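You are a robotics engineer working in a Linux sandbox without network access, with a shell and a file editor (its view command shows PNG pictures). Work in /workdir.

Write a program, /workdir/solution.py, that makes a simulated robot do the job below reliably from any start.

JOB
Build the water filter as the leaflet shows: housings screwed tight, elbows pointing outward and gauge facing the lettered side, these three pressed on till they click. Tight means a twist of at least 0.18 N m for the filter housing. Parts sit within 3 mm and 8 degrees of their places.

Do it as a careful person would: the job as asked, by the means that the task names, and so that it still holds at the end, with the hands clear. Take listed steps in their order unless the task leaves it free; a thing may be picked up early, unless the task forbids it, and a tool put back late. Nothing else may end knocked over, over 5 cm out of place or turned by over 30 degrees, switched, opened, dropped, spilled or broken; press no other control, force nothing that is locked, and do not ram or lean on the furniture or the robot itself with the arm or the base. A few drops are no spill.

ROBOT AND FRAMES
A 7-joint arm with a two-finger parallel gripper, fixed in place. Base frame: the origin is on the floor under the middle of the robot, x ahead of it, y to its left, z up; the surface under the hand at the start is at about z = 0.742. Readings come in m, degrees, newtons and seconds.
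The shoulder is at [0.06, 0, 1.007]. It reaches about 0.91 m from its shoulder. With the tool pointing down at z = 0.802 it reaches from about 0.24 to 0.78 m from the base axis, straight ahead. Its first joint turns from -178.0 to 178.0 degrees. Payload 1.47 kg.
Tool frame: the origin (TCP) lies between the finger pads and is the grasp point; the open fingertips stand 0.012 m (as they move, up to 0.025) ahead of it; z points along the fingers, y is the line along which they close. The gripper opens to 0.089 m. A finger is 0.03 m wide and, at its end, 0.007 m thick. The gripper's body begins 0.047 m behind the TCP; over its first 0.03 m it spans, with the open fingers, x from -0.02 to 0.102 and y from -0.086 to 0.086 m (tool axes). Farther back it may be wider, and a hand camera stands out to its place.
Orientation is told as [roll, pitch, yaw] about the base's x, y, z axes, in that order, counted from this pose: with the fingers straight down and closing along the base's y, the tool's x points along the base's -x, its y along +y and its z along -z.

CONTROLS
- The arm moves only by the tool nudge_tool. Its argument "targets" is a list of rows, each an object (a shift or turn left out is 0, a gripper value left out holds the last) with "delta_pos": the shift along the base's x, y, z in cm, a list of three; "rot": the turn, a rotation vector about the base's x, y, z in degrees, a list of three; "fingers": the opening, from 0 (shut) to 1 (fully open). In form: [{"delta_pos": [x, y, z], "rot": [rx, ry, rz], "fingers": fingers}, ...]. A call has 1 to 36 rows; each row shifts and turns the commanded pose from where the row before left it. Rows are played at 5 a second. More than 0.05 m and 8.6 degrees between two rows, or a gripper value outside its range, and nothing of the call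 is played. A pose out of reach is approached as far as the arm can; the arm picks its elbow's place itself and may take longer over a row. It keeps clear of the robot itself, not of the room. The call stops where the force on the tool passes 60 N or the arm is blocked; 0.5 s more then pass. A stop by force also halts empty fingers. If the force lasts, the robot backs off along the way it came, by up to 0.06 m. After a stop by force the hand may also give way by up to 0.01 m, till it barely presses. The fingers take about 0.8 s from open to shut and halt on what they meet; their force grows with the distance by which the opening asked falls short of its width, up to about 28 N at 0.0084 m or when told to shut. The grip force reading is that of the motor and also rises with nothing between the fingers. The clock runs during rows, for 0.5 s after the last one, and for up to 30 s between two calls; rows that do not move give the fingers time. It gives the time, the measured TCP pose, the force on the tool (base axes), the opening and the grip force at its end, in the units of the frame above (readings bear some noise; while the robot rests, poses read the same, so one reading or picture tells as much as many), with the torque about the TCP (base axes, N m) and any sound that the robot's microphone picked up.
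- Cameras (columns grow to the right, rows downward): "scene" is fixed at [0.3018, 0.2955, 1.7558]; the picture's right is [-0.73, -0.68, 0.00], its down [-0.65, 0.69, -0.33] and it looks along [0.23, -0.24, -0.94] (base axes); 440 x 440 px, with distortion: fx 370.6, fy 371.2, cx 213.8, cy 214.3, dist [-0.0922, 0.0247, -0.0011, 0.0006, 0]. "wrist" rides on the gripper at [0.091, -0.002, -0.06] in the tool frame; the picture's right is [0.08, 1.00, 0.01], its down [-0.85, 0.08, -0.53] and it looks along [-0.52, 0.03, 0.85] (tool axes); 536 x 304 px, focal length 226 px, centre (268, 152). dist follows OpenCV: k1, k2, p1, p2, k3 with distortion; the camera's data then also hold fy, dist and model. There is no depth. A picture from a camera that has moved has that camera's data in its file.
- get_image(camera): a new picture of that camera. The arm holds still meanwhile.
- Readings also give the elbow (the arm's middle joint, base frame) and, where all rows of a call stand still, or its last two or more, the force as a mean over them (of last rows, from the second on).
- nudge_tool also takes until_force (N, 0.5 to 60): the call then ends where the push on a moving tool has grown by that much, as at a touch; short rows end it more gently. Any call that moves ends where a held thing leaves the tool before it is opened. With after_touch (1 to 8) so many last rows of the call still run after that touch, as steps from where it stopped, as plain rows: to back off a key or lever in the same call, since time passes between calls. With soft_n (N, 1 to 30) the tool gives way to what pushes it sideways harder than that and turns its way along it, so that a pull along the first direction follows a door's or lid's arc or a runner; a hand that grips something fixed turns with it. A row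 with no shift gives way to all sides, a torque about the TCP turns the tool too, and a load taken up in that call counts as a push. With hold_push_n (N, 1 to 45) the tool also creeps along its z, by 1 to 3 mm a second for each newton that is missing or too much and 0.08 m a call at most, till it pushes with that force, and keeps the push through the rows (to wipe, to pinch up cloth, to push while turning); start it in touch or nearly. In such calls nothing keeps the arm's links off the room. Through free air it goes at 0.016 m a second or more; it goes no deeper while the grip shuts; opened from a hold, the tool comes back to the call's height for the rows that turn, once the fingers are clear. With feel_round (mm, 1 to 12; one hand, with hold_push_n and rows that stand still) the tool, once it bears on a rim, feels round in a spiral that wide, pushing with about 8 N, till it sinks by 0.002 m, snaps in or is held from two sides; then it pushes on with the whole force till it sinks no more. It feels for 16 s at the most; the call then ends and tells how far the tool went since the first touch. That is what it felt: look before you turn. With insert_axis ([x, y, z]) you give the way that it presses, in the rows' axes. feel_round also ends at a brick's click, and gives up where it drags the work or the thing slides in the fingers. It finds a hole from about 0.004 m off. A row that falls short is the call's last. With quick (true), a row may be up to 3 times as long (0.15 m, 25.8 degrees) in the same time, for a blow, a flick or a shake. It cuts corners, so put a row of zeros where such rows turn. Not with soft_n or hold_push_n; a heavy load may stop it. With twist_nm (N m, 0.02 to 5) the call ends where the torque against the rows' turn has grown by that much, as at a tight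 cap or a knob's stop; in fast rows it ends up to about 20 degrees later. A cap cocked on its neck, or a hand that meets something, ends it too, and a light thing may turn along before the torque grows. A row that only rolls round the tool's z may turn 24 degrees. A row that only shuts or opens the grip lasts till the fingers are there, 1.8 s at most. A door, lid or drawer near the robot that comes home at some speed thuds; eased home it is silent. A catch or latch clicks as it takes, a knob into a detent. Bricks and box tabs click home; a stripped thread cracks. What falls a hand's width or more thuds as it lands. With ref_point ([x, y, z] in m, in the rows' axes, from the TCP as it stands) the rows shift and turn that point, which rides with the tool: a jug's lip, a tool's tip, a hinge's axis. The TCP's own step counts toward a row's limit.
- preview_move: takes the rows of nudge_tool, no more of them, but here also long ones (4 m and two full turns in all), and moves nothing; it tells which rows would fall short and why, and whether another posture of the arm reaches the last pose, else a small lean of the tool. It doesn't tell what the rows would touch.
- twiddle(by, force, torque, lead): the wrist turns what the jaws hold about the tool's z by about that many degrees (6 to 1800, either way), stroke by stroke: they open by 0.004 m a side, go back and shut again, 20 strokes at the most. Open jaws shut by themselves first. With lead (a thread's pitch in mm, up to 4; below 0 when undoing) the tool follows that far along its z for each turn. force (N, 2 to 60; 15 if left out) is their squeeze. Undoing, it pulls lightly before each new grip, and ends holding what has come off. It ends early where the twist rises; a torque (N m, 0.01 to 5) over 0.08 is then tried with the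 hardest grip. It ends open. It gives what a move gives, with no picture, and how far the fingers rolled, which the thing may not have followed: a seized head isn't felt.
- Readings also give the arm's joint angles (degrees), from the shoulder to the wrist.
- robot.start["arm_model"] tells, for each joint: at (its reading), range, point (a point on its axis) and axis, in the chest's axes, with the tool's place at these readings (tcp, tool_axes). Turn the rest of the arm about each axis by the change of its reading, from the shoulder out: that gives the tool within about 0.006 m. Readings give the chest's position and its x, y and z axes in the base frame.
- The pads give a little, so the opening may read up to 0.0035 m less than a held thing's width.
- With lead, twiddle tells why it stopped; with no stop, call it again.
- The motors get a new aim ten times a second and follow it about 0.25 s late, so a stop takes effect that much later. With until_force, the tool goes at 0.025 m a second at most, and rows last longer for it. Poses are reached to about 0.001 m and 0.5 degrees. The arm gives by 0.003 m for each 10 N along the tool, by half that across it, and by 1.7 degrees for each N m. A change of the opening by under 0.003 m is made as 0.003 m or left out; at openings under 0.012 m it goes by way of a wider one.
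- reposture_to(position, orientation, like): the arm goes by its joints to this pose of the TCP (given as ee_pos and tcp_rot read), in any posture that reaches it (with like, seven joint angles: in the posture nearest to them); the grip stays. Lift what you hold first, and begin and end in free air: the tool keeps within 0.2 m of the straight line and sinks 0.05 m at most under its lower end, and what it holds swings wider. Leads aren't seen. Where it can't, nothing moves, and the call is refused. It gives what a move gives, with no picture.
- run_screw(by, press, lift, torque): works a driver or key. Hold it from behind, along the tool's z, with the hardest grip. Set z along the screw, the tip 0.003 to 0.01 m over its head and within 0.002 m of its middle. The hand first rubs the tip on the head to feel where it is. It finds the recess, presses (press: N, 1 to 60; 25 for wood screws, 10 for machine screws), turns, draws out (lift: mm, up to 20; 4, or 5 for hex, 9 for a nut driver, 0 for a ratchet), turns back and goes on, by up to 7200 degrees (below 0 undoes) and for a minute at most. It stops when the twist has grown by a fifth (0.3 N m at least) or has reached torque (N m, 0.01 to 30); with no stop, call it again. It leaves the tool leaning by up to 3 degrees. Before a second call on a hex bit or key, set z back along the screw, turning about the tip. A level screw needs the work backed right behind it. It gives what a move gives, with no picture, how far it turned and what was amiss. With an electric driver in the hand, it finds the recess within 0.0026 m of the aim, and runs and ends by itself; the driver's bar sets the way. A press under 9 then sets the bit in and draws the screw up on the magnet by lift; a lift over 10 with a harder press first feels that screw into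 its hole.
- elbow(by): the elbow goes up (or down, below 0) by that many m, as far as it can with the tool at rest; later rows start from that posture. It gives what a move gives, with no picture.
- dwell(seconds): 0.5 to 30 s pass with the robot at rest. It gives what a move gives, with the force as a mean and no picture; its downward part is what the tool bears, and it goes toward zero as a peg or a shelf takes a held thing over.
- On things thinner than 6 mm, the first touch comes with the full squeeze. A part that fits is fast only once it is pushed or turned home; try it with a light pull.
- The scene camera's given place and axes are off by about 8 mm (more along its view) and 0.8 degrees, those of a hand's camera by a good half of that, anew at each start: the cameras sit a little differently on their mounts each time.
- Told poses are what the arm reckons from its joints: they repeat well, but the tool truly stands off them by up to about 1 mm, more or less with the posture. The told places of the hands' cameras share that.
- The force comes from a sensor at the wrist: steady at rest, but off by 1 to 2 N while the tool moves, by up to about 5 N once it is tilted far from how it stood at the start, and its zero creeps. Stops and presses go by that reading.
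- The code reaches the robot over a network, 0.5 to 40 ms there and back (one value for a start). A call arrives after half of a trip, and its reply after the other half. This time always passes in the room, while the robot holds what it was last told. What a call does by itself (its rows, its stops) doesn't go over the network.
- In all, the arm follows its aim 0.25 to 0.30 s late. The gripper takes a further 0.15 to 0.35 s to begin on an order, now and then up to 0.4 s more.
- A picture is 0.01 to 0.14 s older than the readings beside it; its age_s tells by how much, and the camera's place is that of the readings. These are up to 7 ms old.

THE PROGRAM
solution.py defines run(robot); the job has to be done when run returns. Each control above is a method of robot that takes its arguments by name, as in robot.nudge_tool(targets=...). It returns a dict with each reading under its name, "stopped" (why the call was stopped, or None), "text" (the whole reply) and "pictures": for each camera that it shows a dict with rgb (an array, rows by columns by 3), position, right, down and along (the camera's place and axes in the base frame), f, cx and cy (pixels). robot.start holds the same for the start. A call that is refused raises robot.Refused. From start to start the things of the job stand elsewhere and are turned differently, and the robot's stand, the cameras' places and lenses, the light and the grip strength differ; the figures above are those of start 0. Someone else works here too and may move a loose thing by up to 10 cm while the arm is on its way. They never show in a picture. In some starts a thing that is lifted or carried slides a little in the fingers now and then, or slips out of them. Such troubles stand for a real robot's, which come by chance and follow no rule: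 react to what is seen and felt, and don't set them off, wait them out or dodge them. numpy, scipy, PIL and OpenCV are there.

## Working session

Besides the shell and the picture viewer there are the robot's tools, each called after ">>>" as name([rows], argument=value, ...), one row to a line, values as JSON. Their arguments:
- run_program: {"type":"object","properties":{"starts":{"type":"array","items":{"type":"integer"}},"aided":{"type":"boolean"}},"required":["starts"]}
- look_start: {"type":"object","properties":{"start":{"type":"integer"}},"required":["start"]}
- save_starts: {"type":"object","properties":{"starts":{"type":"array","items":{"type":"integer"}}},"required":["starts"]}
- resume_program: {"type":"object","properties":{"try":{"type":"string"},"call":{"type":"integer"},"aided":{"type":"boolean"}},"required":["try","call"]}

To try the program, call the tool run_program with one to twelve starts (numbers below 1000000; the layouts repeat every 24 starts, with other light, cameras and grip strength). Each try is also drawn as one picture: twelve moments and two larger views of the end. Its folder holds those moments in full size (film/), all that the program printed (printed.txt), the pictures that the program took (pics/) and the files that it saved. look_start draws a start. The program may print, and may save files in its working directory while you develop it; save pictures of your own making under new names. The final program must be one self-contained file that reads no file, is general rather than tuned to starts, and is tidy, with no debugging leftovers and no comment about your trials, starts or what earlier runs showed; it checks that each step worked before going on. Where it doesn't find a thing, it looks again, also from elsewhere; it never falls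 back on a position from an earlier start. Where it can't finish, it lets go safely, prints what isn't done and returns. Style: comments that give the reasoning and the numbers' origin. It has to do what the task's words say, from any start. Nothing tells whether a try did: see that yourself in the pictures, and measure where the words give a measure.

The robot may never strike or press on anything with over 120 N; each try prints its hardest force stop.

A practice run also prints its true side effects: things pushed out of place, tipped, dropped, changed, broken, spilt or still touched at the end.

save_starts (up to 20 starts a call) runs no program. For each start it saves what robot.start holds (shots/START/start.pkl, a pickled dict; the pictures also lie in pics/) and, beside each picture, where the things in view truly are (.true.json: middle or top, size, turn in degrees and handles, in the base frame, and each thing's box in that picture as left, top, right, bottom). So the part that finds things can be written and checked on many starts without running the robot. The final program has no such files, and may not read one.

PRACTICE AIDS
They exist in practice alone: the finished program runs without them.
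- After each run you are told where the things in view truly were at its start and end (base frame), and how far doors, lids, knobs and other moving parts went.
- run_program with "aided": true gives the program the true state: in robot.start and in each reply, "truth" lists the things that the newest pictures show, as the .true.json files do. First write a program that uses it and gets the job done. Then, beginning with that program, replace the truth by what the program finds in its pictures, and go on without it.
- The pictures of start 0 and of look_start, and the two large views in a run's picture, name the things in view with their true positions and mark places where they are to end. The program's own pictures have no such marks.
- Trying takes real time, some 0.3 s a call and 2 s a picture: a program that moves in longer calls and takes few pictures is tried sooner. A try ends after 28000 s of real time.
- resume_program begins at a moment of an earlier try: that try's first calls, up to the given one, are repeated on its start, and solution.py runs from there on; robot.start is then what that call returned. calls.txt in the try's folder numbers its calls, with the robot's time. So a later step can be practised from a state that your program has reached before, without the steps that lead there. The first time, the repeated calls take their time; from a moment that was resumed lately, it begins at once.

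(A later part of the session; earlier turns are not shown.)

```bash
cd /workdir && ls -la . src dev runs | head -120 && wc -l src/*.py
```

```text
.:
total 112
drwxr-xr-x  9 agent agent  4096 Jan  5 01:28 .
drwxr-xr-x 22 root  root   4096 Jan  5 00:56 ..
drwxr-xr-x  2 agent agent  4096 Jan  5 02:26 dev
drwxr-xr-x  2 agent agent  4096 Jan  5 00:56 pics
drwxr-xr-x 22 agent agent  4096 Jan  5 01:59 runs
drwxr-xr-x 14 agent agent  4096 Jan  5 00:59 shots
-rw-r--r--  1 agent agent 69203 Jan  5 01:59 solution.py
drwxr-xr-x  2 agent agent  4096 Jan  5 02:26 src
drwxr-xr-x  3 agent agent  4096 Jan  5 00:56 start0
drwxr-xr-x  2 agent agent  4096 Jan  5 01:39 tmp

dev:
total 108
drwxr-xr-x 2 agent agent 4096 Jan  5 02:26 .
drwxr-xr-x 9 agent agent 4096 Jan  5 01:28 ..
-rwxr-xr-x 1 agent agent  133 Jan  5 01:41 build.sh
-rw-r--r-- 1 agent agent  256 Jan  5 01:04 cal0.npy
-rw-r--r-- 1 agent agent 1782 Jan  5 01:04 cal0.py
-rwxr-xr-x 1 agent agent  349 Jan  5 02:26 calls
-rw-r--r-- 1 agent agent 2454 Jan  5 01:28 collect.py
-rw-r--r-- 1 agent agent 5519 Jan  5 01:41 debug.py
-rwxr-xr-x 1 agent agent  195 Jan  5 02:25 lg
-rw-r--r-- 1 agent agent 2139 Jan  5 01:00 lib0.py
-rw-r--r-- 1 agent agent 1799 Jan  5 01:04 meas.py
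-rw-r--r-- 1 agent agent  986 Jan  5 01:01 mont.py
-rw-r--r-- 1 agent agent  846 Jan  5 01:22 ortho.py
-rw-r--r-- 1 agent agent 1156 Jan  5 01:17 phys.py
-rw-r--r-- 1 agent agent 6278 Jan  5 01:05 shape.py
-rw-r--r-- 1 agent agent  299 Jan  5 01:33 t0.py
-rw-r--r-- 1 agent agent  865 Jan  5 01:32 t1.py
-rw-r--r-- 1 agent agent 2087 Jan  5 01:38 t2.py
-rw-r--r-- 1 agent agent  993 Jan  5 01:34 t3.py
-rw-r--r-- 1 agent agent  695 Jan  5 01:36 t4.py
-rw-r--r-- 1 agent agent  506 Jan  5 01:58 t5.py
-rw-r--r-- 1 agent agent  352 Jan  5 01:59 t6.py
-rw-r--r-- 1 agent agent  647 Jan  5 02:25 t7.py
-rw-r--r-- 1 agent agent 3254 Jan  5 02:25 t8.py
-rw-r--r-- 1 agent agent 2518 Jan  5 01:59 util.py

runs:
total 88
drwxr-xr-x 22 agent agent 4096 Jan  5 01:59 .
drwxr-xr-x  9 agent agent 4096 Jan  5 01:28 ..
drwxr-xr-x  3 agent agent 4096 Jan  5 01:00 002_start1
drwxr-xr-x  4 agent agent 4096 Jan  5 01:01 003_start0
drwxr-xr-x  4 agent agent 4096 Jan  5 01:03 004_start0
drwxr-xr-x  4 agent agent 4096 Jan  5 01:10 005_start0
drwxr-xr-x  4 agent agent 4096 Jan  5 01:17 006_start0
drwxr-xr-x  4 agent agent 4096 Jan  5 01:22 007_start0
drwxr-xr-x  4 agent agent 4096 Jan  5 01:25 008_start0
drwxr-xr-x  4 agent agent 4096 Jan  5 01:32 009_start1
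drwxr-xr-x  4 agent agent 4096 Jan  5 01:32 009_start3
drwxr-xr-x  4 agent agent 4096 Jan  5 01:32 009_start4
drwxr-xr-x  4 agent agent 4096 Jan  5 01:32 009_start6
drwxr-xr-x  4 agent agent 4096 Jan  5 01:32 009_start7
drwxr-xr-x  4 agent agent 4096 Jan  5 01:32 009_start9
drwxr-xr-x  4 agent agent 4096 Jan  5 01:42 010_start3
drwxr-xr-x  4 agent agent 4096 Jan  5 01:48 011_start3
drwxr-xr-x  4 agent agent 4096 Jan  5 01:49 012_start3
drwxr-xr-x  4 agent agent 4096 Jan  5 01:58 013_start3
drwxr-xr-x  4 agent agent 4096 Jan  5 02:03 014_start0
drwxr-xr-x  4 agent agent 4096 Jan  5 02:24 014_start3
drwxr-xr-x  4 agent agent 4096 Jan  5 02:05 014_start9

src:
total 84
drwxr-xr-x 2 agent agent  4096 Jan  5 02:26 .
drwxr-xr-x 9 agent agent  4096 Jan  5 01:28 ..
-rw-r--r-- 1 agent agent  1977 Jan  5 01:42 a_geometry.py
-rw-r--r-- 1 agent agent 10166 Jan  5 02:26 b_shapes.py
-rw-r--r-- 1 agent agent 18038 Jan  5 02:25 c_vision.py
-rw-r--r-- 1 agent agent  6822 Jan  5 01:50 d_arm.py
-rw-r--r-- 1 agent agent  8638 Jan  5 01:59 e_bench.py
-rw-r--r-- 1 agent agent 18198 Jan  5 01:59 f_job.py
   83 src/a_geometry.py
  204 src/b_shapes.py
  360 src/c_vision.py
  166 src/d_arm.py
  194 src/e_bench.py
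  388 src/f_job.py
 1395 total
```

```bash
cd /workdir && cat src/a_geometry.py src/b_shapes.py
```

```text
import contextlib
import functools
import itertools
from collections import namedtuple

import cv2
import numpy as np
from scipy import ndimage
from scipy.optimize import least_squares
from scipy.spatial.transform import Rotation

MM = 0.001
UP = np.array([0.0, 0.0, 1.0])


class Trouble(Exception):
    """A step did not work out; the message says which."""


# ---------------------------------------------------------------- geometry

def pose(position=(0, 0, 0), axes=None):
    out = np.eye(4)
    out[:3, 3] = position
    if axes is not None:
        out[:3, :3] = axes
    return out


def turn(axis, degrees):
    return Rotation.from_euler(axis, degrees, degrees=True).as_matrix()


def spin(vector):
    return Rotation.from_rotvec(vector, degrees=True).as_matrix()


def turn_between(a, b):
    """The rotation vector (degrees, base axes) that takes pose a to pose b."""
    return Rotation.from_matrix(b[:3, :3] @ a[:3, :3].T).as_rotvec(degrees=True)


def apply(frame, points):
    return np.asarray(points, float) @ frame[:3, :3].T + frame[:3, 3]


def shifted(frame, shift):
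    return pose(shift) @ frame


def unit(v):
    return v / np.maximum(np.linalg.norm(v, axis=-1, keepdims=True), 1e-12)


def wrap(degrees):
    return (degrees + 180.0) % 360.0 - 180.0


def bearing(v):
    return np.degrees(np.arctan2(v[1], v[0]))


def lean(frame):
    """Degrees between a frame's z and the vertical."""
    return np.degrees(np.arccos(np.clip(frame[2, 2], -1, 1)))


def gap(a, b):
    """Level distance between two poses."""
    return np.linalg.norm(a[:2, 3] - b[:2, 3])


def hand_axes(heading, tilt=0.0):
    """Tool axes with the fingers down and the camera on the side `heading`.
    A positive tilt raises the camera's side."""
    return turn('z', heading) @ turn('y', -tilt) @ np.diag([1.0, -1.0, -1.0])


def heading_of(tool):
    """The camera's side, taken from the closing line, which stays level."""
    return wrap(bearing(tool[:3, 1]) + 90.0)


# ------------------------------------------------------------------ shapes
# Every part is a few cylinders. The sizes are millimetres, measured on a kit
# whose sockets are 85 mm apart. A kit is larger or smaller as a whole, so the
# socket spacing that the camera finds scales all of them. A part's origin is
# the middle of its foot, z is up, and x is where a spout or a dial points.

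Solid = namedtuple('Solid', 'colour radius low high bore frame')

# Where two colours meet, the earlier one in this list describes the edge.
# 'hidden' only covers other things; 'pale' is white in shade, which may look
# brighter or darker than its ground; 'dark' is any mark on the white head,
# and 'bevel' one of its rounded edges.
COLOURS = ['hidden', 'red', 'green', 'blue', 'orange', 'brass', 'cream',
           'black', 'dark', 'white', 'pale', 'bevel', 'none']


def solid(colour, radius, low, high, at=(0, 0, 0), level=False, bore=0.0):
    """A cylinder or tube, upright or (level) along x."""
    return Solid(COLOURS.index(colour), radius, low, high, bore,
                 pose(at, turn('y', 90 if level else 0)))


def inside_circle(start, way, radius):
    """The stretch of each ray that lies within `radius` of the z axis."""
    a = (way[:, :2] ** 2).sum(1) + 1e-12
    b = way[:, :2] @ start[:2]
    square = b * b - a * (start[:2] @ start[:2] - radius ** 2)
    root = np.where(square > 0, np.sqrt(abs(square)), -np.inf)
    return (-b - root) / a, (-b + root) / a


class Shape:
    """Solids and straight edges, and the outline that they show to an eye."""

    def __init__(self, solids, lines=()):
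        self.solids, self.lines = list(solids), lines

    def colour_at(self, eye, points):
        """The first colour met on the ray from the eye through each point."""
        nearest = np.full(len(points), np.inf)
        colour = np.full(len(points), COLOURS.index('none'))
        for s in self.solids:
            start = (eye - s.frame[:3, 3]) @ s.frame[:3, :3]
            way = (points - eye) @ s.frame[:3, :3] + 1e-9
            ends = (np.array([[s.low], [s.high]]) - start[2]) / way[:, 2]
            enter, leave = inside_circle(start, way, s.radius)
            enter = np.maximum(enter, ends.min(0))
            leave = np.minimum(leave, ends.max(0))
            if s.bore:
                first, last = inside_circle(start, way, s.bore)
                enter = np.where((first < enter) & (enter < last), last, enter)
            if COLOURS[s.colour] == 'hidden':
                leave = np.minimum(leave, 1)        # it only counts in front
            hit = (enter < leave) & (enter < nearest)
            nearest[hit], colour[hit] = enter[hit], s.colour
        return colour

    def edges(self, eye):
        """Points about 2.5 mm apart on all rims and flanks, with tangents."""
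        for s in self.solids:
            if COLOURS[s.colour] == 'hidden':
                continue
            axes = s.frame[:3, :3]
            flat = s.high - s.low < 0.5
            for r, z in itertools.product({s.radius, s.bore or s.radius},
                                          {s.high, s.high if flat else s.low}):
                a = np.linspace(0, 2 * np.pi, max(32, int(2.5 * r)), endpoint=False)
                yield (apply(s.frame, np.c_[r * np.cos(a), r * np.sin(a), z + 0 * a]),
                       np.c_[-np.sin(a), np.cos(a), 0 * a] @ axes.T)
            e = (eye - s.frame[:3, 3]) @ axes
            half = np.arccos(min(1.0, s.radius / np.hypot(e[0], e[1])))
            z = np.arange(s.low + 1, s.high - 0.5, 2.5)
            for a in np.arctan2(e[1], e[0]) + np.array([-half, half]):
                foot = s.radius * np.array([np.cos(a), np.sin(a), 0])
                yield (apply(s.frame, foot + np.outer(z, UP)),
                       np.tile(axes[:, 2], (len(z), 1)))

    def outline(self, eye):
        """Where the colour changes as seen from the eye: points, directions
        out of the describing colour, and that colour."""
        points, tangents = map(np.vstack, zip(*self.edges(eye)))
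        out = unit(np.cross(tangents, points - eye))
        a, b = self.colour_at(eye, np.vstack([points - 0.1 * out,
                                              points + 0.1 * out])).reshape(2, -1)
        out[b < a] *= -1
        colour = np.minimum(a, b)
        keep = (a != b) & (colour != COLOURS.index('hidden'))
        parts = [(points[keep], out[keep], colour[keep])]
        for start, end in self.lines:
            line = np.linspace(start, end, int(np.linalg.norm(end - start) / 6))[1:-1]
            line = line[self.colour_at(eye, line) == COLOURS.index('none')]
            parts.append((line, unit(np.cross(end - start, line - eye)),
                          np.full(len(line), COLOURS.index('bevel'))))
        return [np.concatenate(column) for column in zip(*parts)]

    def hull(self):
        """Points that span the shape."""
        return np.vstack([points for points, _ in self.edges(np.full(3, 500.0))])

    def covered_by(self, others):
        """This shape among other (shape, frame in this one's) that hide it."""
        covers = [s._replace(colour=COLOURS.index('hidden'), radius=s.radius + 1,
                             frame=frame @ s.frame)
                  for shape, frame in others for s in shape.solids]
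        return Shape(self.solids + covers, self.lines)


# The head: origin at the middle dot on its top face; seen from the lettered
# side, x runs to the right and y away, toward the sockets.
PITCH = 85.0
DOTS = np.array([[-PITCH, 0, 0], [0, 0, 0], [PITCH, 0, 0]])
SOCKETS = DOTS + [0, 41.5, 0]
INLET_PIN, GAUGE_PIN, OUTLET_PIN = PINS = np.array(
    [[-123.5, -15.7, 0], [42.5, -17.7, 0], [123.5, -15.7, 0]])
CORNERS = np.array([[-141.5, -35.2, 0], [141.5, -35.2, 0],
                    [141.5, 81.6, 0], [-141.5, 81.6, 0]])
HEAD_HEIGHT, COLLAR_TOP, SPIGOT_TOP, PIN_TOP = 31.5, 11.7, 26.0, 13.0
TRAY_FLOOR, TRAY_RIM = 4 * MM, 14 * MM      # over the table, for any kit

# A collar's mouth shows as a shaded disc in a bright rim.
HEAD = Shape([solid('dark', 8.3, 0, 0.01, dot) for dot in DOTS]
             + [solid('dark', 20.1, COLLAR_TOP, COLLAR_TOP + 0.01, at) for at in SOCKETS]
             + [solid('hidden', 7, 0, SPIGOT_TOP, at) for at in SOCKETS]
             + [solid('hidden', 5.5, 0, PIN_TOP, pin) for pin in PINS],
             list(zip(CORNERS, np.roll(CORNERS, -1, 0))))

# keys:   (colour, point) pairs by which a part is first noticed
# rests:  the ways in which it can lie, other than upright
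# tips:   the fingertips' height over the foot in an upright grip
# side:   None if round, else the bearing of the camera's side in the grip
Kind = namedtuple('Kind', 'name shape keys rests tips side')
UPRIGHT, ON_SIDE, UPSIDE_DOWN = np.eye(3), turn('x', 90), turn('x', 180)


def cartridge(name, colour, lid='pale'):
    shape = Shape([solid('pale', 18.2, 0, 7.3), solid(colour, 17.7, 7.3, 76.8),
                   solid('pale', 18.2, 76.8, 83.5), solid(lid, 18.3, 83.5, 83.6),
                   solid(lid, 7.3, 83.6, 92.5)])
    keys = [('white', (0, 0, 84))] + [(colour, (0, 0, 40))] * (colour != 'pale')
    return Kind(name, shape, keys, [ON_SIDE], 55, None)


def elbow(name, body, lid, side):
    # Held from spout to back: gripped across the spout, the hand would
    # stand where the end housing is.
    shape = Shape([solid(body, 10.4, 0, 32.5), solid(lid, 9.7, 32.5, 33.3),
                   solid(body, 7.7, 5, 19.9, (0, 0, 23.2), level=True)])
    return Kind(name, shape, [(lid, (0, 0, 28))], [ON_SIDE, ON_SIDE.T, UPSIDE_DOWN], 10, side)


WASHER = Kind('seat washer', Shape([solid('red', 16.15, 0.3, 8.7, bore=6.3)]),
              [('red', (11, 0, 4.5))], [ON_SIDE], 1.8, None)
CAP = Kind('end cap', Shape([solid('green', 13.8, 0, 12.6), solid('green', 12.8, 12.6, 13.7)]),
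           [('green', (0, 0, 7))], [ON_SIDE, UPSIDE_DOWN], 2.5, None)
HOUSING = Kind('filter housing',
               Shape([solid('blue', 29.3, 0, 15), solid('hidden', 27, 15, 110.5),
                      solid('blue', 28.1, 110.5, 114.4), solid('blue', 23, 114.4, 117),
                      solid('blue', 18.6, 117, 133)]),
               [('blue', (0, 0, 120))], [ON_SIDE, UPSIDE_DOWN], 120, None)
GAUGE = Kind('pressure gauge',
             Shape([solid('brass', 11.4, 0, 17),
                    solid('black', 19.6, -9.4, 9.2, (0, 0, 38.7), level=True),
                    solid('white', 18, 9.2, 9.3, (0, 0, 38.7), level=True)]),
             [('black', (-4, 0, 52)), ('brass', (0, 0, 7))], [turn('y', 90), turn('y', -90)],
             22, 0)
ANY_CARTRIDGE = cartridge('cartridge', 'pale', 'white')
CARTRIDGES = {'cream': cartridge('sediment cartridge', 'cream'),
              'black': cartridge('carbon cartridge', 'black'),
              'orange': cartridge('softener cartridge', 'orange')}
INLET = elbow('inlet elbow', 'blue', 'blue', 90)
OUTLET = elbow('outlet elbow', 'pale', 'white', -90)


# The hand, in metres and tool axes.
WIDEST, HALF_FINGER = 0.089, 0.015


def tip_reach(opening):
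    """How far the fingertips stand ahead of the TCP. They swing on 55 mm
    links, from the given 12 mm when open to 25 mm when shut."""
    return np.sqrt(0.055 ** 2 - (opening / 2 - 0.009) ** 2) - 0.030


def finger_boxes(opening):
    """Two corners each of the fingers' ends, their shanks and their links."""
    x, y, z = HALF_FINGER, opening / 2, tip_reach(opening)
    one = np.array([[[-x, y, z - 0.014], [x, y + 0.007, z]],
                    [[-x, y, z - 0.045], [x, y + 0.014, z - 0.014]],
                    [[-0.02, y, -0.06], [0.02, y + 0.042, z - 0.042]]])
    return np.vstack([one, one * [1, -1, 1]])


@functools.lru_cache(64)
def hand_points(opening):
    """Points that fill the fingers, the body with its camera, and the wrist."""
    body = [[-0.02, -0.086, -0.077], [0.102, 0.086, -0.044]]
    wrist = [[-0.04, -0.05, -0.24], [0.06, 0.05, -0.077]]
    points = []
    for low, high in [*finger_boxes(opening), np.array(body), np.array(wrist)]:
        counts = np.clip(abs(high - low) // 0.007 + 1, 2, 9).astype(int)
        points += itertools.product(*map(np.linspace, low, high, counts))
    return np.array(points)
```

```bash
cd /workdir && cat src/c_vision.py
```

```text
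# ------------------------------------------------------------------ vision

# Hue range (degrees) and least saturation of each paint, after white balance.
PAINTS = {'red': (-28, 16, 0.35), 'green': (90, 165, 0.25), 'blue': (192, 245, 0.33),
          'orange': (5, 45, 0.4), 'brass': (15, 60, 0.35)}
# The step in log brightness (for cream: in yellowness) that is a full edge.
STEPS = {'black': -0.4, 'dark': -0.12, 'white': 0.2, 'pale': 0.15, 'bevel': 0.15, 'cream': 0.1}
# What a step the other way counts for.
REVERSED = {'white': 0.5, 'pale': 1, 'bevel': 1}


def ramp(value, middle, width):
    return np.clip(0.5 + (value - middle) / width, 0, 1)


def sample(image, pixels, way=cv2.INTER_LINEAR):
    """An image's values at an array of pixels of two or three dimensions."""
    pixels = np.clip(pixels, -9, 9999).astype(np.float32)
    if pixels.ndim == 2:
        return ndimage.map_coordinates(image, pixels.T[::-1], order=1, mode='nearest')
    return cv2.remap(image, pixels, None, way, borderMode=cv2.BORDER_REPLICATE)


class View:
    """A picture of the hand camera, with the hand's state at that time."""

    def __init__(self, picture, tool, opening, mount):
        self.told = pose(picture['position'], np.stack(
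            [picture[k] for k in ('right', 'down', 'along')], 1))
        self.camera = self.told @ mount
        self.focal = picture['f']
        self.centre = np.array([picture['cx'], picture['cy']]) - 0.5
        self.tool, self.opening = tool, opening
        self.rgb = picture['rgb'].astype(np.float32)
        # Table, trays and head are grey or white and fill most of any view.
        some = self.rgb[::4, ::4].reshape(-1, 3)
        some = some[(some.min(1) > 0.6 * some.max(1)) & (some.min(1) > 40)
                    & (some.max(1) < 245)]
        if len(some):
            self.rgb /= np.median(some / some.mean(1, keepdims=True), 0)
        self.soft = cv2.GaussianBlur(self.rgb, (0, 0), 0.6)
        self.hue = cv2.cvtColor(self.soft, cv2.COLOR_RGB2HSV)[..., 0]
        self.least, self.most = self.soft.min(2), self.soft.max(2)
        # The 10 keeps the grain in dark places from passing for colour.
        self.saturation = (self.most - self.least) / (self.most + 10)
        self.tints = {}

    @property
    def eye(self):
        return self.camera[:3, 3]

    def project(self, points):
        p = (points - self.eye) @ self.camera[:3, :3]
        return self.centre + self.focal * p[..., :2] / np.maximum(p[..., 2:], 1e-4)

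    def sees(self, points):
        """Which points are in the picture and not behind a finger."""
        pixels = self.project(points)
        free = ((pixels > 2) & (pixels < np.array(self.hue.shape[::-1]) - 3)).all(-1)
        start = (self.eye - self.tool[:3, 3]) @ self.tool[:3, :3]
        way = (points - self.eye) @ self.tool[:3, :3] + 1e-9
        for box in finger_boxes(self.opening):
            ends = (np.sort(box, 0) + [[-0.6 * MM], [0.6 * MM]] - start)[:, None] / way
            free &= ends.min(0).max(1) > np.minimum(ends.max(0).min(1), 1)
        return free

    def tint(self, colour):
        """An image that rises by about 1 on entering the given colour."""
        if colour not in self.tints:
            if colour in PAINTS:
                first, last, weak = PAINTS[colour]
                off = abs(wrap(self.hue - (first + last) / 2))
                # In the hand's shadow a paint keeps only half of that saturation.
                image = (ramp(off, (last - first) / 2, -10)
                         * np.clip(3 * self.saturation / weak - 0.5, 0, 3))
            elif colour == 'cream':
                image = np.log(self.soft + 10) @ [0.5, 0.5, -1] / STEPS[colour]
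            else:
                light = self.most if colour == 'black' else self.least
                image = np.log(light + 10) / STEPS[colour]
            self.tints[colour] = image.astype(np.float32)
        return self.tints[colour]

    def patches(self, colour, distance):
        """A mask of where a part of this colour may be."""
        tint = self.tint(colour)
        if colour in PAINTS:
            return tint > 2.2
        # The unpainted colours only count against what lies some 25 mm around.
        size = int(0.05 * self.focal / distance)
        ground = cv2.morphologyEx(tint, cv2.MORPH_OPEN, np.ones((size, size)))
        return ndimage.binary_opening((tint - ground > 1.2) & (self.saturation < 0.3),
                                      iterations=max(1, size // 16))

    def contrast(self, colours, inner, outer):
        """0 to 1: how well each pair of pixels straddles an edge of its colour."""
        out = np.zeros(inner.shape[:-1])
        for index in np.unique(colours):
            rows, colour = colours == index, COLOURS[index]
            step = sample(self.tint(colour), inner[rows]) - sample(self.tint(colour), outer[rows])
            out[rows] = np.clip(np.maximum(step, -REVERSED.get(colour, 0) * np.maximum(step, -1)), 0, 1)
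            if colour in ('black', 'white', 'pale', 'bevel'):
                out[rows] *= ramp(sample(self.saturation, inner[rows]), 0.35, -0.2)
        return out

    def outline(self, shape, frame):
        """The visible outline of a shape at `frame` (which includes its scale):
        own points, pixels, outward image normals and colours."""
        points, out, colours = shape.outline(apply(np.linalg.inv(frame), self.eye))
        keep = self.sees(apply(frame, points))
        points, out = points[keep], out[keep]
        pixels = self.project(apply(frame, points))
        along = np.cross(out, points - apply(np.linalg.inv(frame), self.eye))
        along = unit(self.project(apply(frame, points + 0.1 * unit(along))) - pixels)
        normals = self.project(apply(frame, points + 0.1 * out)) - pixels
        normals -= along * (normals * along).sum(1, keepdims=True)
        return points, pixels, unit(normals), colours[keep]

    def find_edges(self, shape, frame, reach):
        """Pair the outline with the picture's edges up to `reach` pixels off:
        own points, edge pixels, normals and weights."""
        points, pixels, normals, colours = self.outline(shape, frame)
        if not len(points):
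            return points, pixels, normals, np.zeros(0)
        steps = np.arange(-reach - 2, reach + 2.01, 0.2)
        across = normals[:, None]
        line = pixels[:, None] + steps[:, None] * across
        slope = np.linalg.norm(ndimage.gaussian_filter1d(
            sample(self.rgb, line, cv2.INTER_CUBIC), 3, axis=1, order=1), axis=2) / 0.2
        peak = ((slope >= np.roll(slope, 1, 1)) & (slope > np.roll(slope, -1, 1))
                & (abs(steps) <= reach))
        weight = (peak * slope / (slope + 10)
                  * self.contrast(colours, line - 1.5 * across, line + 1.5 * across))
        # Where a bevel shows its edge depends on the light, by about 1 mm.
        weight[colours == COLOURS.index('bevel')] *= 0.05
        best = np.arange(len(points)), (weight * np.exp(-0.5 * (steps / reach) ** 2)).argmax(1)
        return points, line[best], normals, weight[best]


def scaled(frame, size):
    """A frame that also takes a shape's millimetres to metres."""
    return frame @ np.diag([size, size, size, 1.0])


def agreement(shape, frame, size, views, shifts=np.zeros((1, 3)), margin=0.0):
    """The share of the outline that the pictures bear out, for each shift.
    `margin` (m) widens the test for a coarse search."""
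    total, count = np.zeros(len(shifts)), 0
    for view in views:
        points, _, normals, colours = view.outline(shape, scaled(frame, size))
        if not len(points):
            continue
        pixels = view.project(apply(scaled(frame, size), points)[:, None] + shifts)
        width = max(1.5, margin * view.focal / np.linalg.norm(frame[:3, 3] - view.eye))
        across = width * normals[:, None]
        # Shaded white proves little, as any edge will do for it.
        weight = np.where(colours >= COLOURS.index('pale'), 0.4, 1.0)
        total += weight @ view.contrast(colours, pixels - across, pixels + across)
        count += weight.sum()
    return total / max(count, 15)


def fit(shape, frame, size, views, slack, about=None, reach=5.0):
    """Move a shape onto its edges in the pictures; gives pose and agreement.
    slack is how far it is expected to be off: three shifts (mm) and three
    turns (degrees) in the frame `about`, by default base axes at its origin."""
    about = pose(frame[:3, 3]) if about is None else about
    local = np.linalg.inv(about) @ frame

    def moved(x):
        x = x * slack
        return about @ pose(x[:3] * MM, spin(x[3:])) @ local

    def misses(x, pairs):
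        at = scaled(moved(x), size)
        return np.concatenate([((view.project(apply(at, points)) - edges) * normals).sum(1)
                               for view, (points, edges, normals, _) in zip(views, pairs)])

    x = np.zeros(6)
    for span in np.geomspace(reach, 1.5, 6):
        pairs = [view.find_edges(shape, scaled(moved(x), size), span) for view in views]
        strength = np.concatenate([pair[3] for pair in pairs])
        miss = misses(x, pairs)
        slopes = np.stack([misses(x + 0.01 * e, pairs) - miss for e in np.eye(6)], 1) / 0.01
        step = np.zeros(6)
        for tolerance in span * np.array([1, 0.5, 0.3, 0.3]):
            weighted = slopes.T * strength / (1 + ((miss + slopes @ step) / tolerance) ** 2)
            step = -np.linalg.solve(weighted @ slopes + np.eye(6), weighted @ miss + x)
        x += step
    return moved(x), agreement(shape, moved(x), size, views)[0]


def refit(shape, frame, size, views, slack, about=None):
    """As fit, for a shape that may be too far off for its edges to catch:
    shifts of up to three times the slack are tried first, and so are turns."""
    about = pose(frame[:3, 3]) if about is None else about

    def ladder(slacks, step):
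        rungs = [step * np.arange(-n, n + 1) for n in 3 * np.array(slacks) // step]
        return np.array(list(itertools.product(*rungs))) @ about[:3, :3].T

    shifts, pivot, guesses = ladder(slack[:3], 2) * MM, about[:3, 3], []
    for vector in ladder(slack[3:], 7):
        turned = pose(pivot, spin(vector)) @ shifted(frame, -pivot)
        scores = agreement(shape, turned, size, views, shifts, 1.5 * MM)
        guesses.append((scores.max(), shifted(turned, shifts[scores.argmax()])))
    near = fit(shape, frame, size, views, slack, about)
    far = fit(shape, max(guesses, key=lambda g: g[0])[1], size, views, slack, about)
    return far if far[1] > near[1] + 0.03 else near


def resting(kind, axes, size):
    """The pose of a part that lies turned by `axes` on the plane z = 0."""
    return pose(-UP * size * (kind.shape.hull() @ axes[2]).min(), axes)


def search(kind, size, views, spots, rests, sink=1.0):
    """All places among `spots` (points of the ground, sure to `sink` mm) where
    a part rests, as (agreement, pose), the best first."""
    guesses = []
    for axes, (colour, key) in itertools.product(rests, kind.keys):
        rest = resting(kind, axes, size)
        key = apply(scaled(rest, size), key)
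        points = spots + key[2] * UP
        votes, seen = np.zeros(len(points)), np.zeros(len(points))
        for view in views:
            mask = view.patches(colour, 1.2 * (view.eye[2] - points[0, 2]))
            visible = view.sees(points)
            votes += visible * sample(mask.astype(np.float32), view.project(points))
            seen += visible
        points = points[votes > np.maximum(0.5, 0.55 * seen)]
        # Within a 3 cm cell a part shows the same outline, only shifted.
        cells = np.floor(points[:, :2] / 0.03) @ [1, 1000]
        turns = [0] if kind.side is None and abs(axes[2, 2]) > 0.9 else range(0, 360, 15)
        for cell in np.unique(cells):
            group = points[cells == cell]
            middle = group.mean(0)
            near = sorted((v for v in views if v.sees(middle[None])[0]),
                          key=lambda v: np.linalg.norm(v.eye - middle))[:3]
            for yaw in turns:
                frame = pose(middle, turn('z', yaw)) @ shifted(rest, -key)
                scores = agreement(kind.shape, frame, size, near, group - middle, 2.5 * MM)
                guesses.append((scores.max(), shifted(frame, group[scores.argmax()] - middle),
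                                near))
    found, tried = [], []
    for score, frame, near in sorted(guesses, key=lambda g: -g[0]):
        if score > 0.3 and len(tried) < 20 and sum(gap(frame, t) < 0.02 for t in tried) < 4:
            tried.append(frame)
            rock = 0 if lean(frame) < 10 else 5     # a lying part is not quite level
            found.append(fit(kind.shape, frame, size, near, (5, 5, sink, rock, rock, 15))[::-1])
    best = []
    for score, frame in sorted(found, key=lambda f: -f[0]):
        if all(gap(frame, other) > 0.022 for _, other in best):
            best.append((score, frame))
    return best


def dot_places(view, height):
    """Round marks of a dot's size on a white ground, in the plane at `height`."""
    step = 1.25 * MM
    line = np.arange(-0.35, 0.35, step)
    grid = np.stack(np.broadcast_arrays(view.eye[0] + line[:, None],
                                        view.eye[1] + line, height), -1)
    plan = sample(view.tint('dark'), view.project(grid))
    steps = []
    for a in np.arange(12) * np.pi / 6:
        ring = [np.roll(plan, np.round(r * MM / step * np.array([np.cos(a), np.sin(a)]))
                        .astype(int), (0, 1)) for r in (6, 7.5, 11.5)]
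        steps.append(np.clip(np.maximum(ring[0], ring[1]) - ring[2], -3, 3))
    # Darker than the ground in every direction, and evenly so.
    roundness = cv2.GaussianBlur(np.min(steps, 0) + np.mean(steps, 0), (0, 0), 1)
    peaks = (roundness == ndimage.maximum_filter(roundness, 13)) & (roundness > 1)
    return grid[peaks][np.argsort(-roundness[peaks])[:16]]


def find_head(view, shape, height):
    """The head in one picture, from any two dots: (agreement, pose, size)."""
    guesses = []
    for a, b in itertools.permutations(dot_places(view, height), 2):
        for first, second in itertools.combinations(DOTS, 2):
            size = np.linalg.norm(b - a) / (second - first)[0]
            if 0.82 * MM < size < 1.2 * MM:
                frame = pose(a, turn('z', bearing(b - a))) @ pose(-size * first)
                guesses.append((agreement(shape, frame, size, [view], margin=2 * MM)[0],
                                frame, size))
    found = [(0.0, None, None)]
    for _, frame, size in sorted(guesses, key=lambda g: -g[0])[:4]:
        frame, score = fit(shape, frame, size, [view], (5, 5, 5, 0.7, 0.7, 3), reach=4)
        found.append((score, frame, size))
    return max(found, key=lambda f: f[0])


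def calibrate(sightings, top):
    """The camera's true seat on the hand, and the head's pose and size, from
    (view, pose, size) sightings of the head from several sides and the
    height at which its top face was felt."""
    pairs = [view.find_edges(HEAD, scaled(frame, size), 1.5)
             for view, frame, size in sightings]
    _, first, first_size = sightings[-1]

    def unpack(x):
        return (pose(x[:3] * MM, spin(x[3:6])),
                pose(first[:3, 3] + x[6:9] * MM, turn('z', bearing(first[:3, 0]) + x[9])),
                first_size * (1 + x[10] / 100))

    def misses(x):
        mount, head, size = unpack(x)
        # The seat is off by some 5 mm and 0.5 degrees, each told pose by 0.3 mm
        # (weighted up, since the errors along an edge are not independent).
        out = [x[:3] / 5, x[3:6] / 0.5, np.repeat([*x[11:], (head[2, 3] - top) / MM], 16)]
        for (view, _, _), (points, edges, normals, weight), error in zip(
                sightings, pairs, x[11:].reshape(-1, 3)):
            view.camera = view.told @ mount
            pixels = view.project(apply(scaled(head, size), points) + error * MM)
            out.append(((pixels - edges) * normals).sum(1) * np.sqrt(weight))
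        return np.concatenate(out)

    x = least_squares(misses, np.zeros(11 + 3 * len(sightings))).x
    return unpack(least_squares(misses, x, loss='soft_l1', f_scale=0.5).x)


def shade(views, shape, frame, points, colour):
    """The median pixel over those of a shape's points where `colour` shows."""
    pixels = []
    for view in views:
        first = shape.colour_at(apply(np.linalg.inv(frame), view.eye), points)
        bare = apply(frame, points[first == COLOURS.index(colour)])
        columns, rows = view.project(bare[view.sees(bare)]).round().astype(int).T
        pixels.append(view.soft[rows, columns])
    return np.median(np.vstack(pixels), 0)


def colour_names(shades):
    """Of three shades the darkest is black; orange holds less blue than cream."""
    black = np.argmin(np.max(shades, 1))
    orange = min((i for i in range(3) if i != black), key=lambda i: shades[i][2] / shades[i][0])
    return [{black: 'black', orange: 'orange'}.get(i, 'cream') for i in range(3)]


def find_tray(views, inside):
    """The corners of the tray around a point at its rim's height. Going
    outward, each side is a straight step from the dark rim to the table."""
    out = np.arange(0.04, 0.3, 2 * MM)
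    fan = np.stack(np.broadcast_arrays(out[:, None], np.linspace(-0.08, 0.08, 11), 0), -1)
    sides = []
    for yaw in range(360):
        points = apply(pose(inside, turn('z', yaw)), fan)
        steps = []
        for view in views:
            light = sample(view.tint('pale'), view.project(points))
            seen = view.sees(points.reshape(-1, 3)).reshape(light.shape)
            steps.append(np.clip(light[2:] - light[:-2], -4, 4) * seen[2:] * seen[:-2])
        profile = np.percentile(np.sum(steps, 0), 35, axis=1)
        sides.append((profile.max(), out[1 + profile.argmax()]))
    strength, distance = np.reshape(sides, (4, 90, 2)).T
    yaw = strength.sum(1).argmax()
    a, b, c, d = distance[yaw]
    return apply(pose(inside, turn('z', yaw)), [[a, b, 0], [-c, b, 0], [-c, -d, 0], [a, -d, 0]])
```

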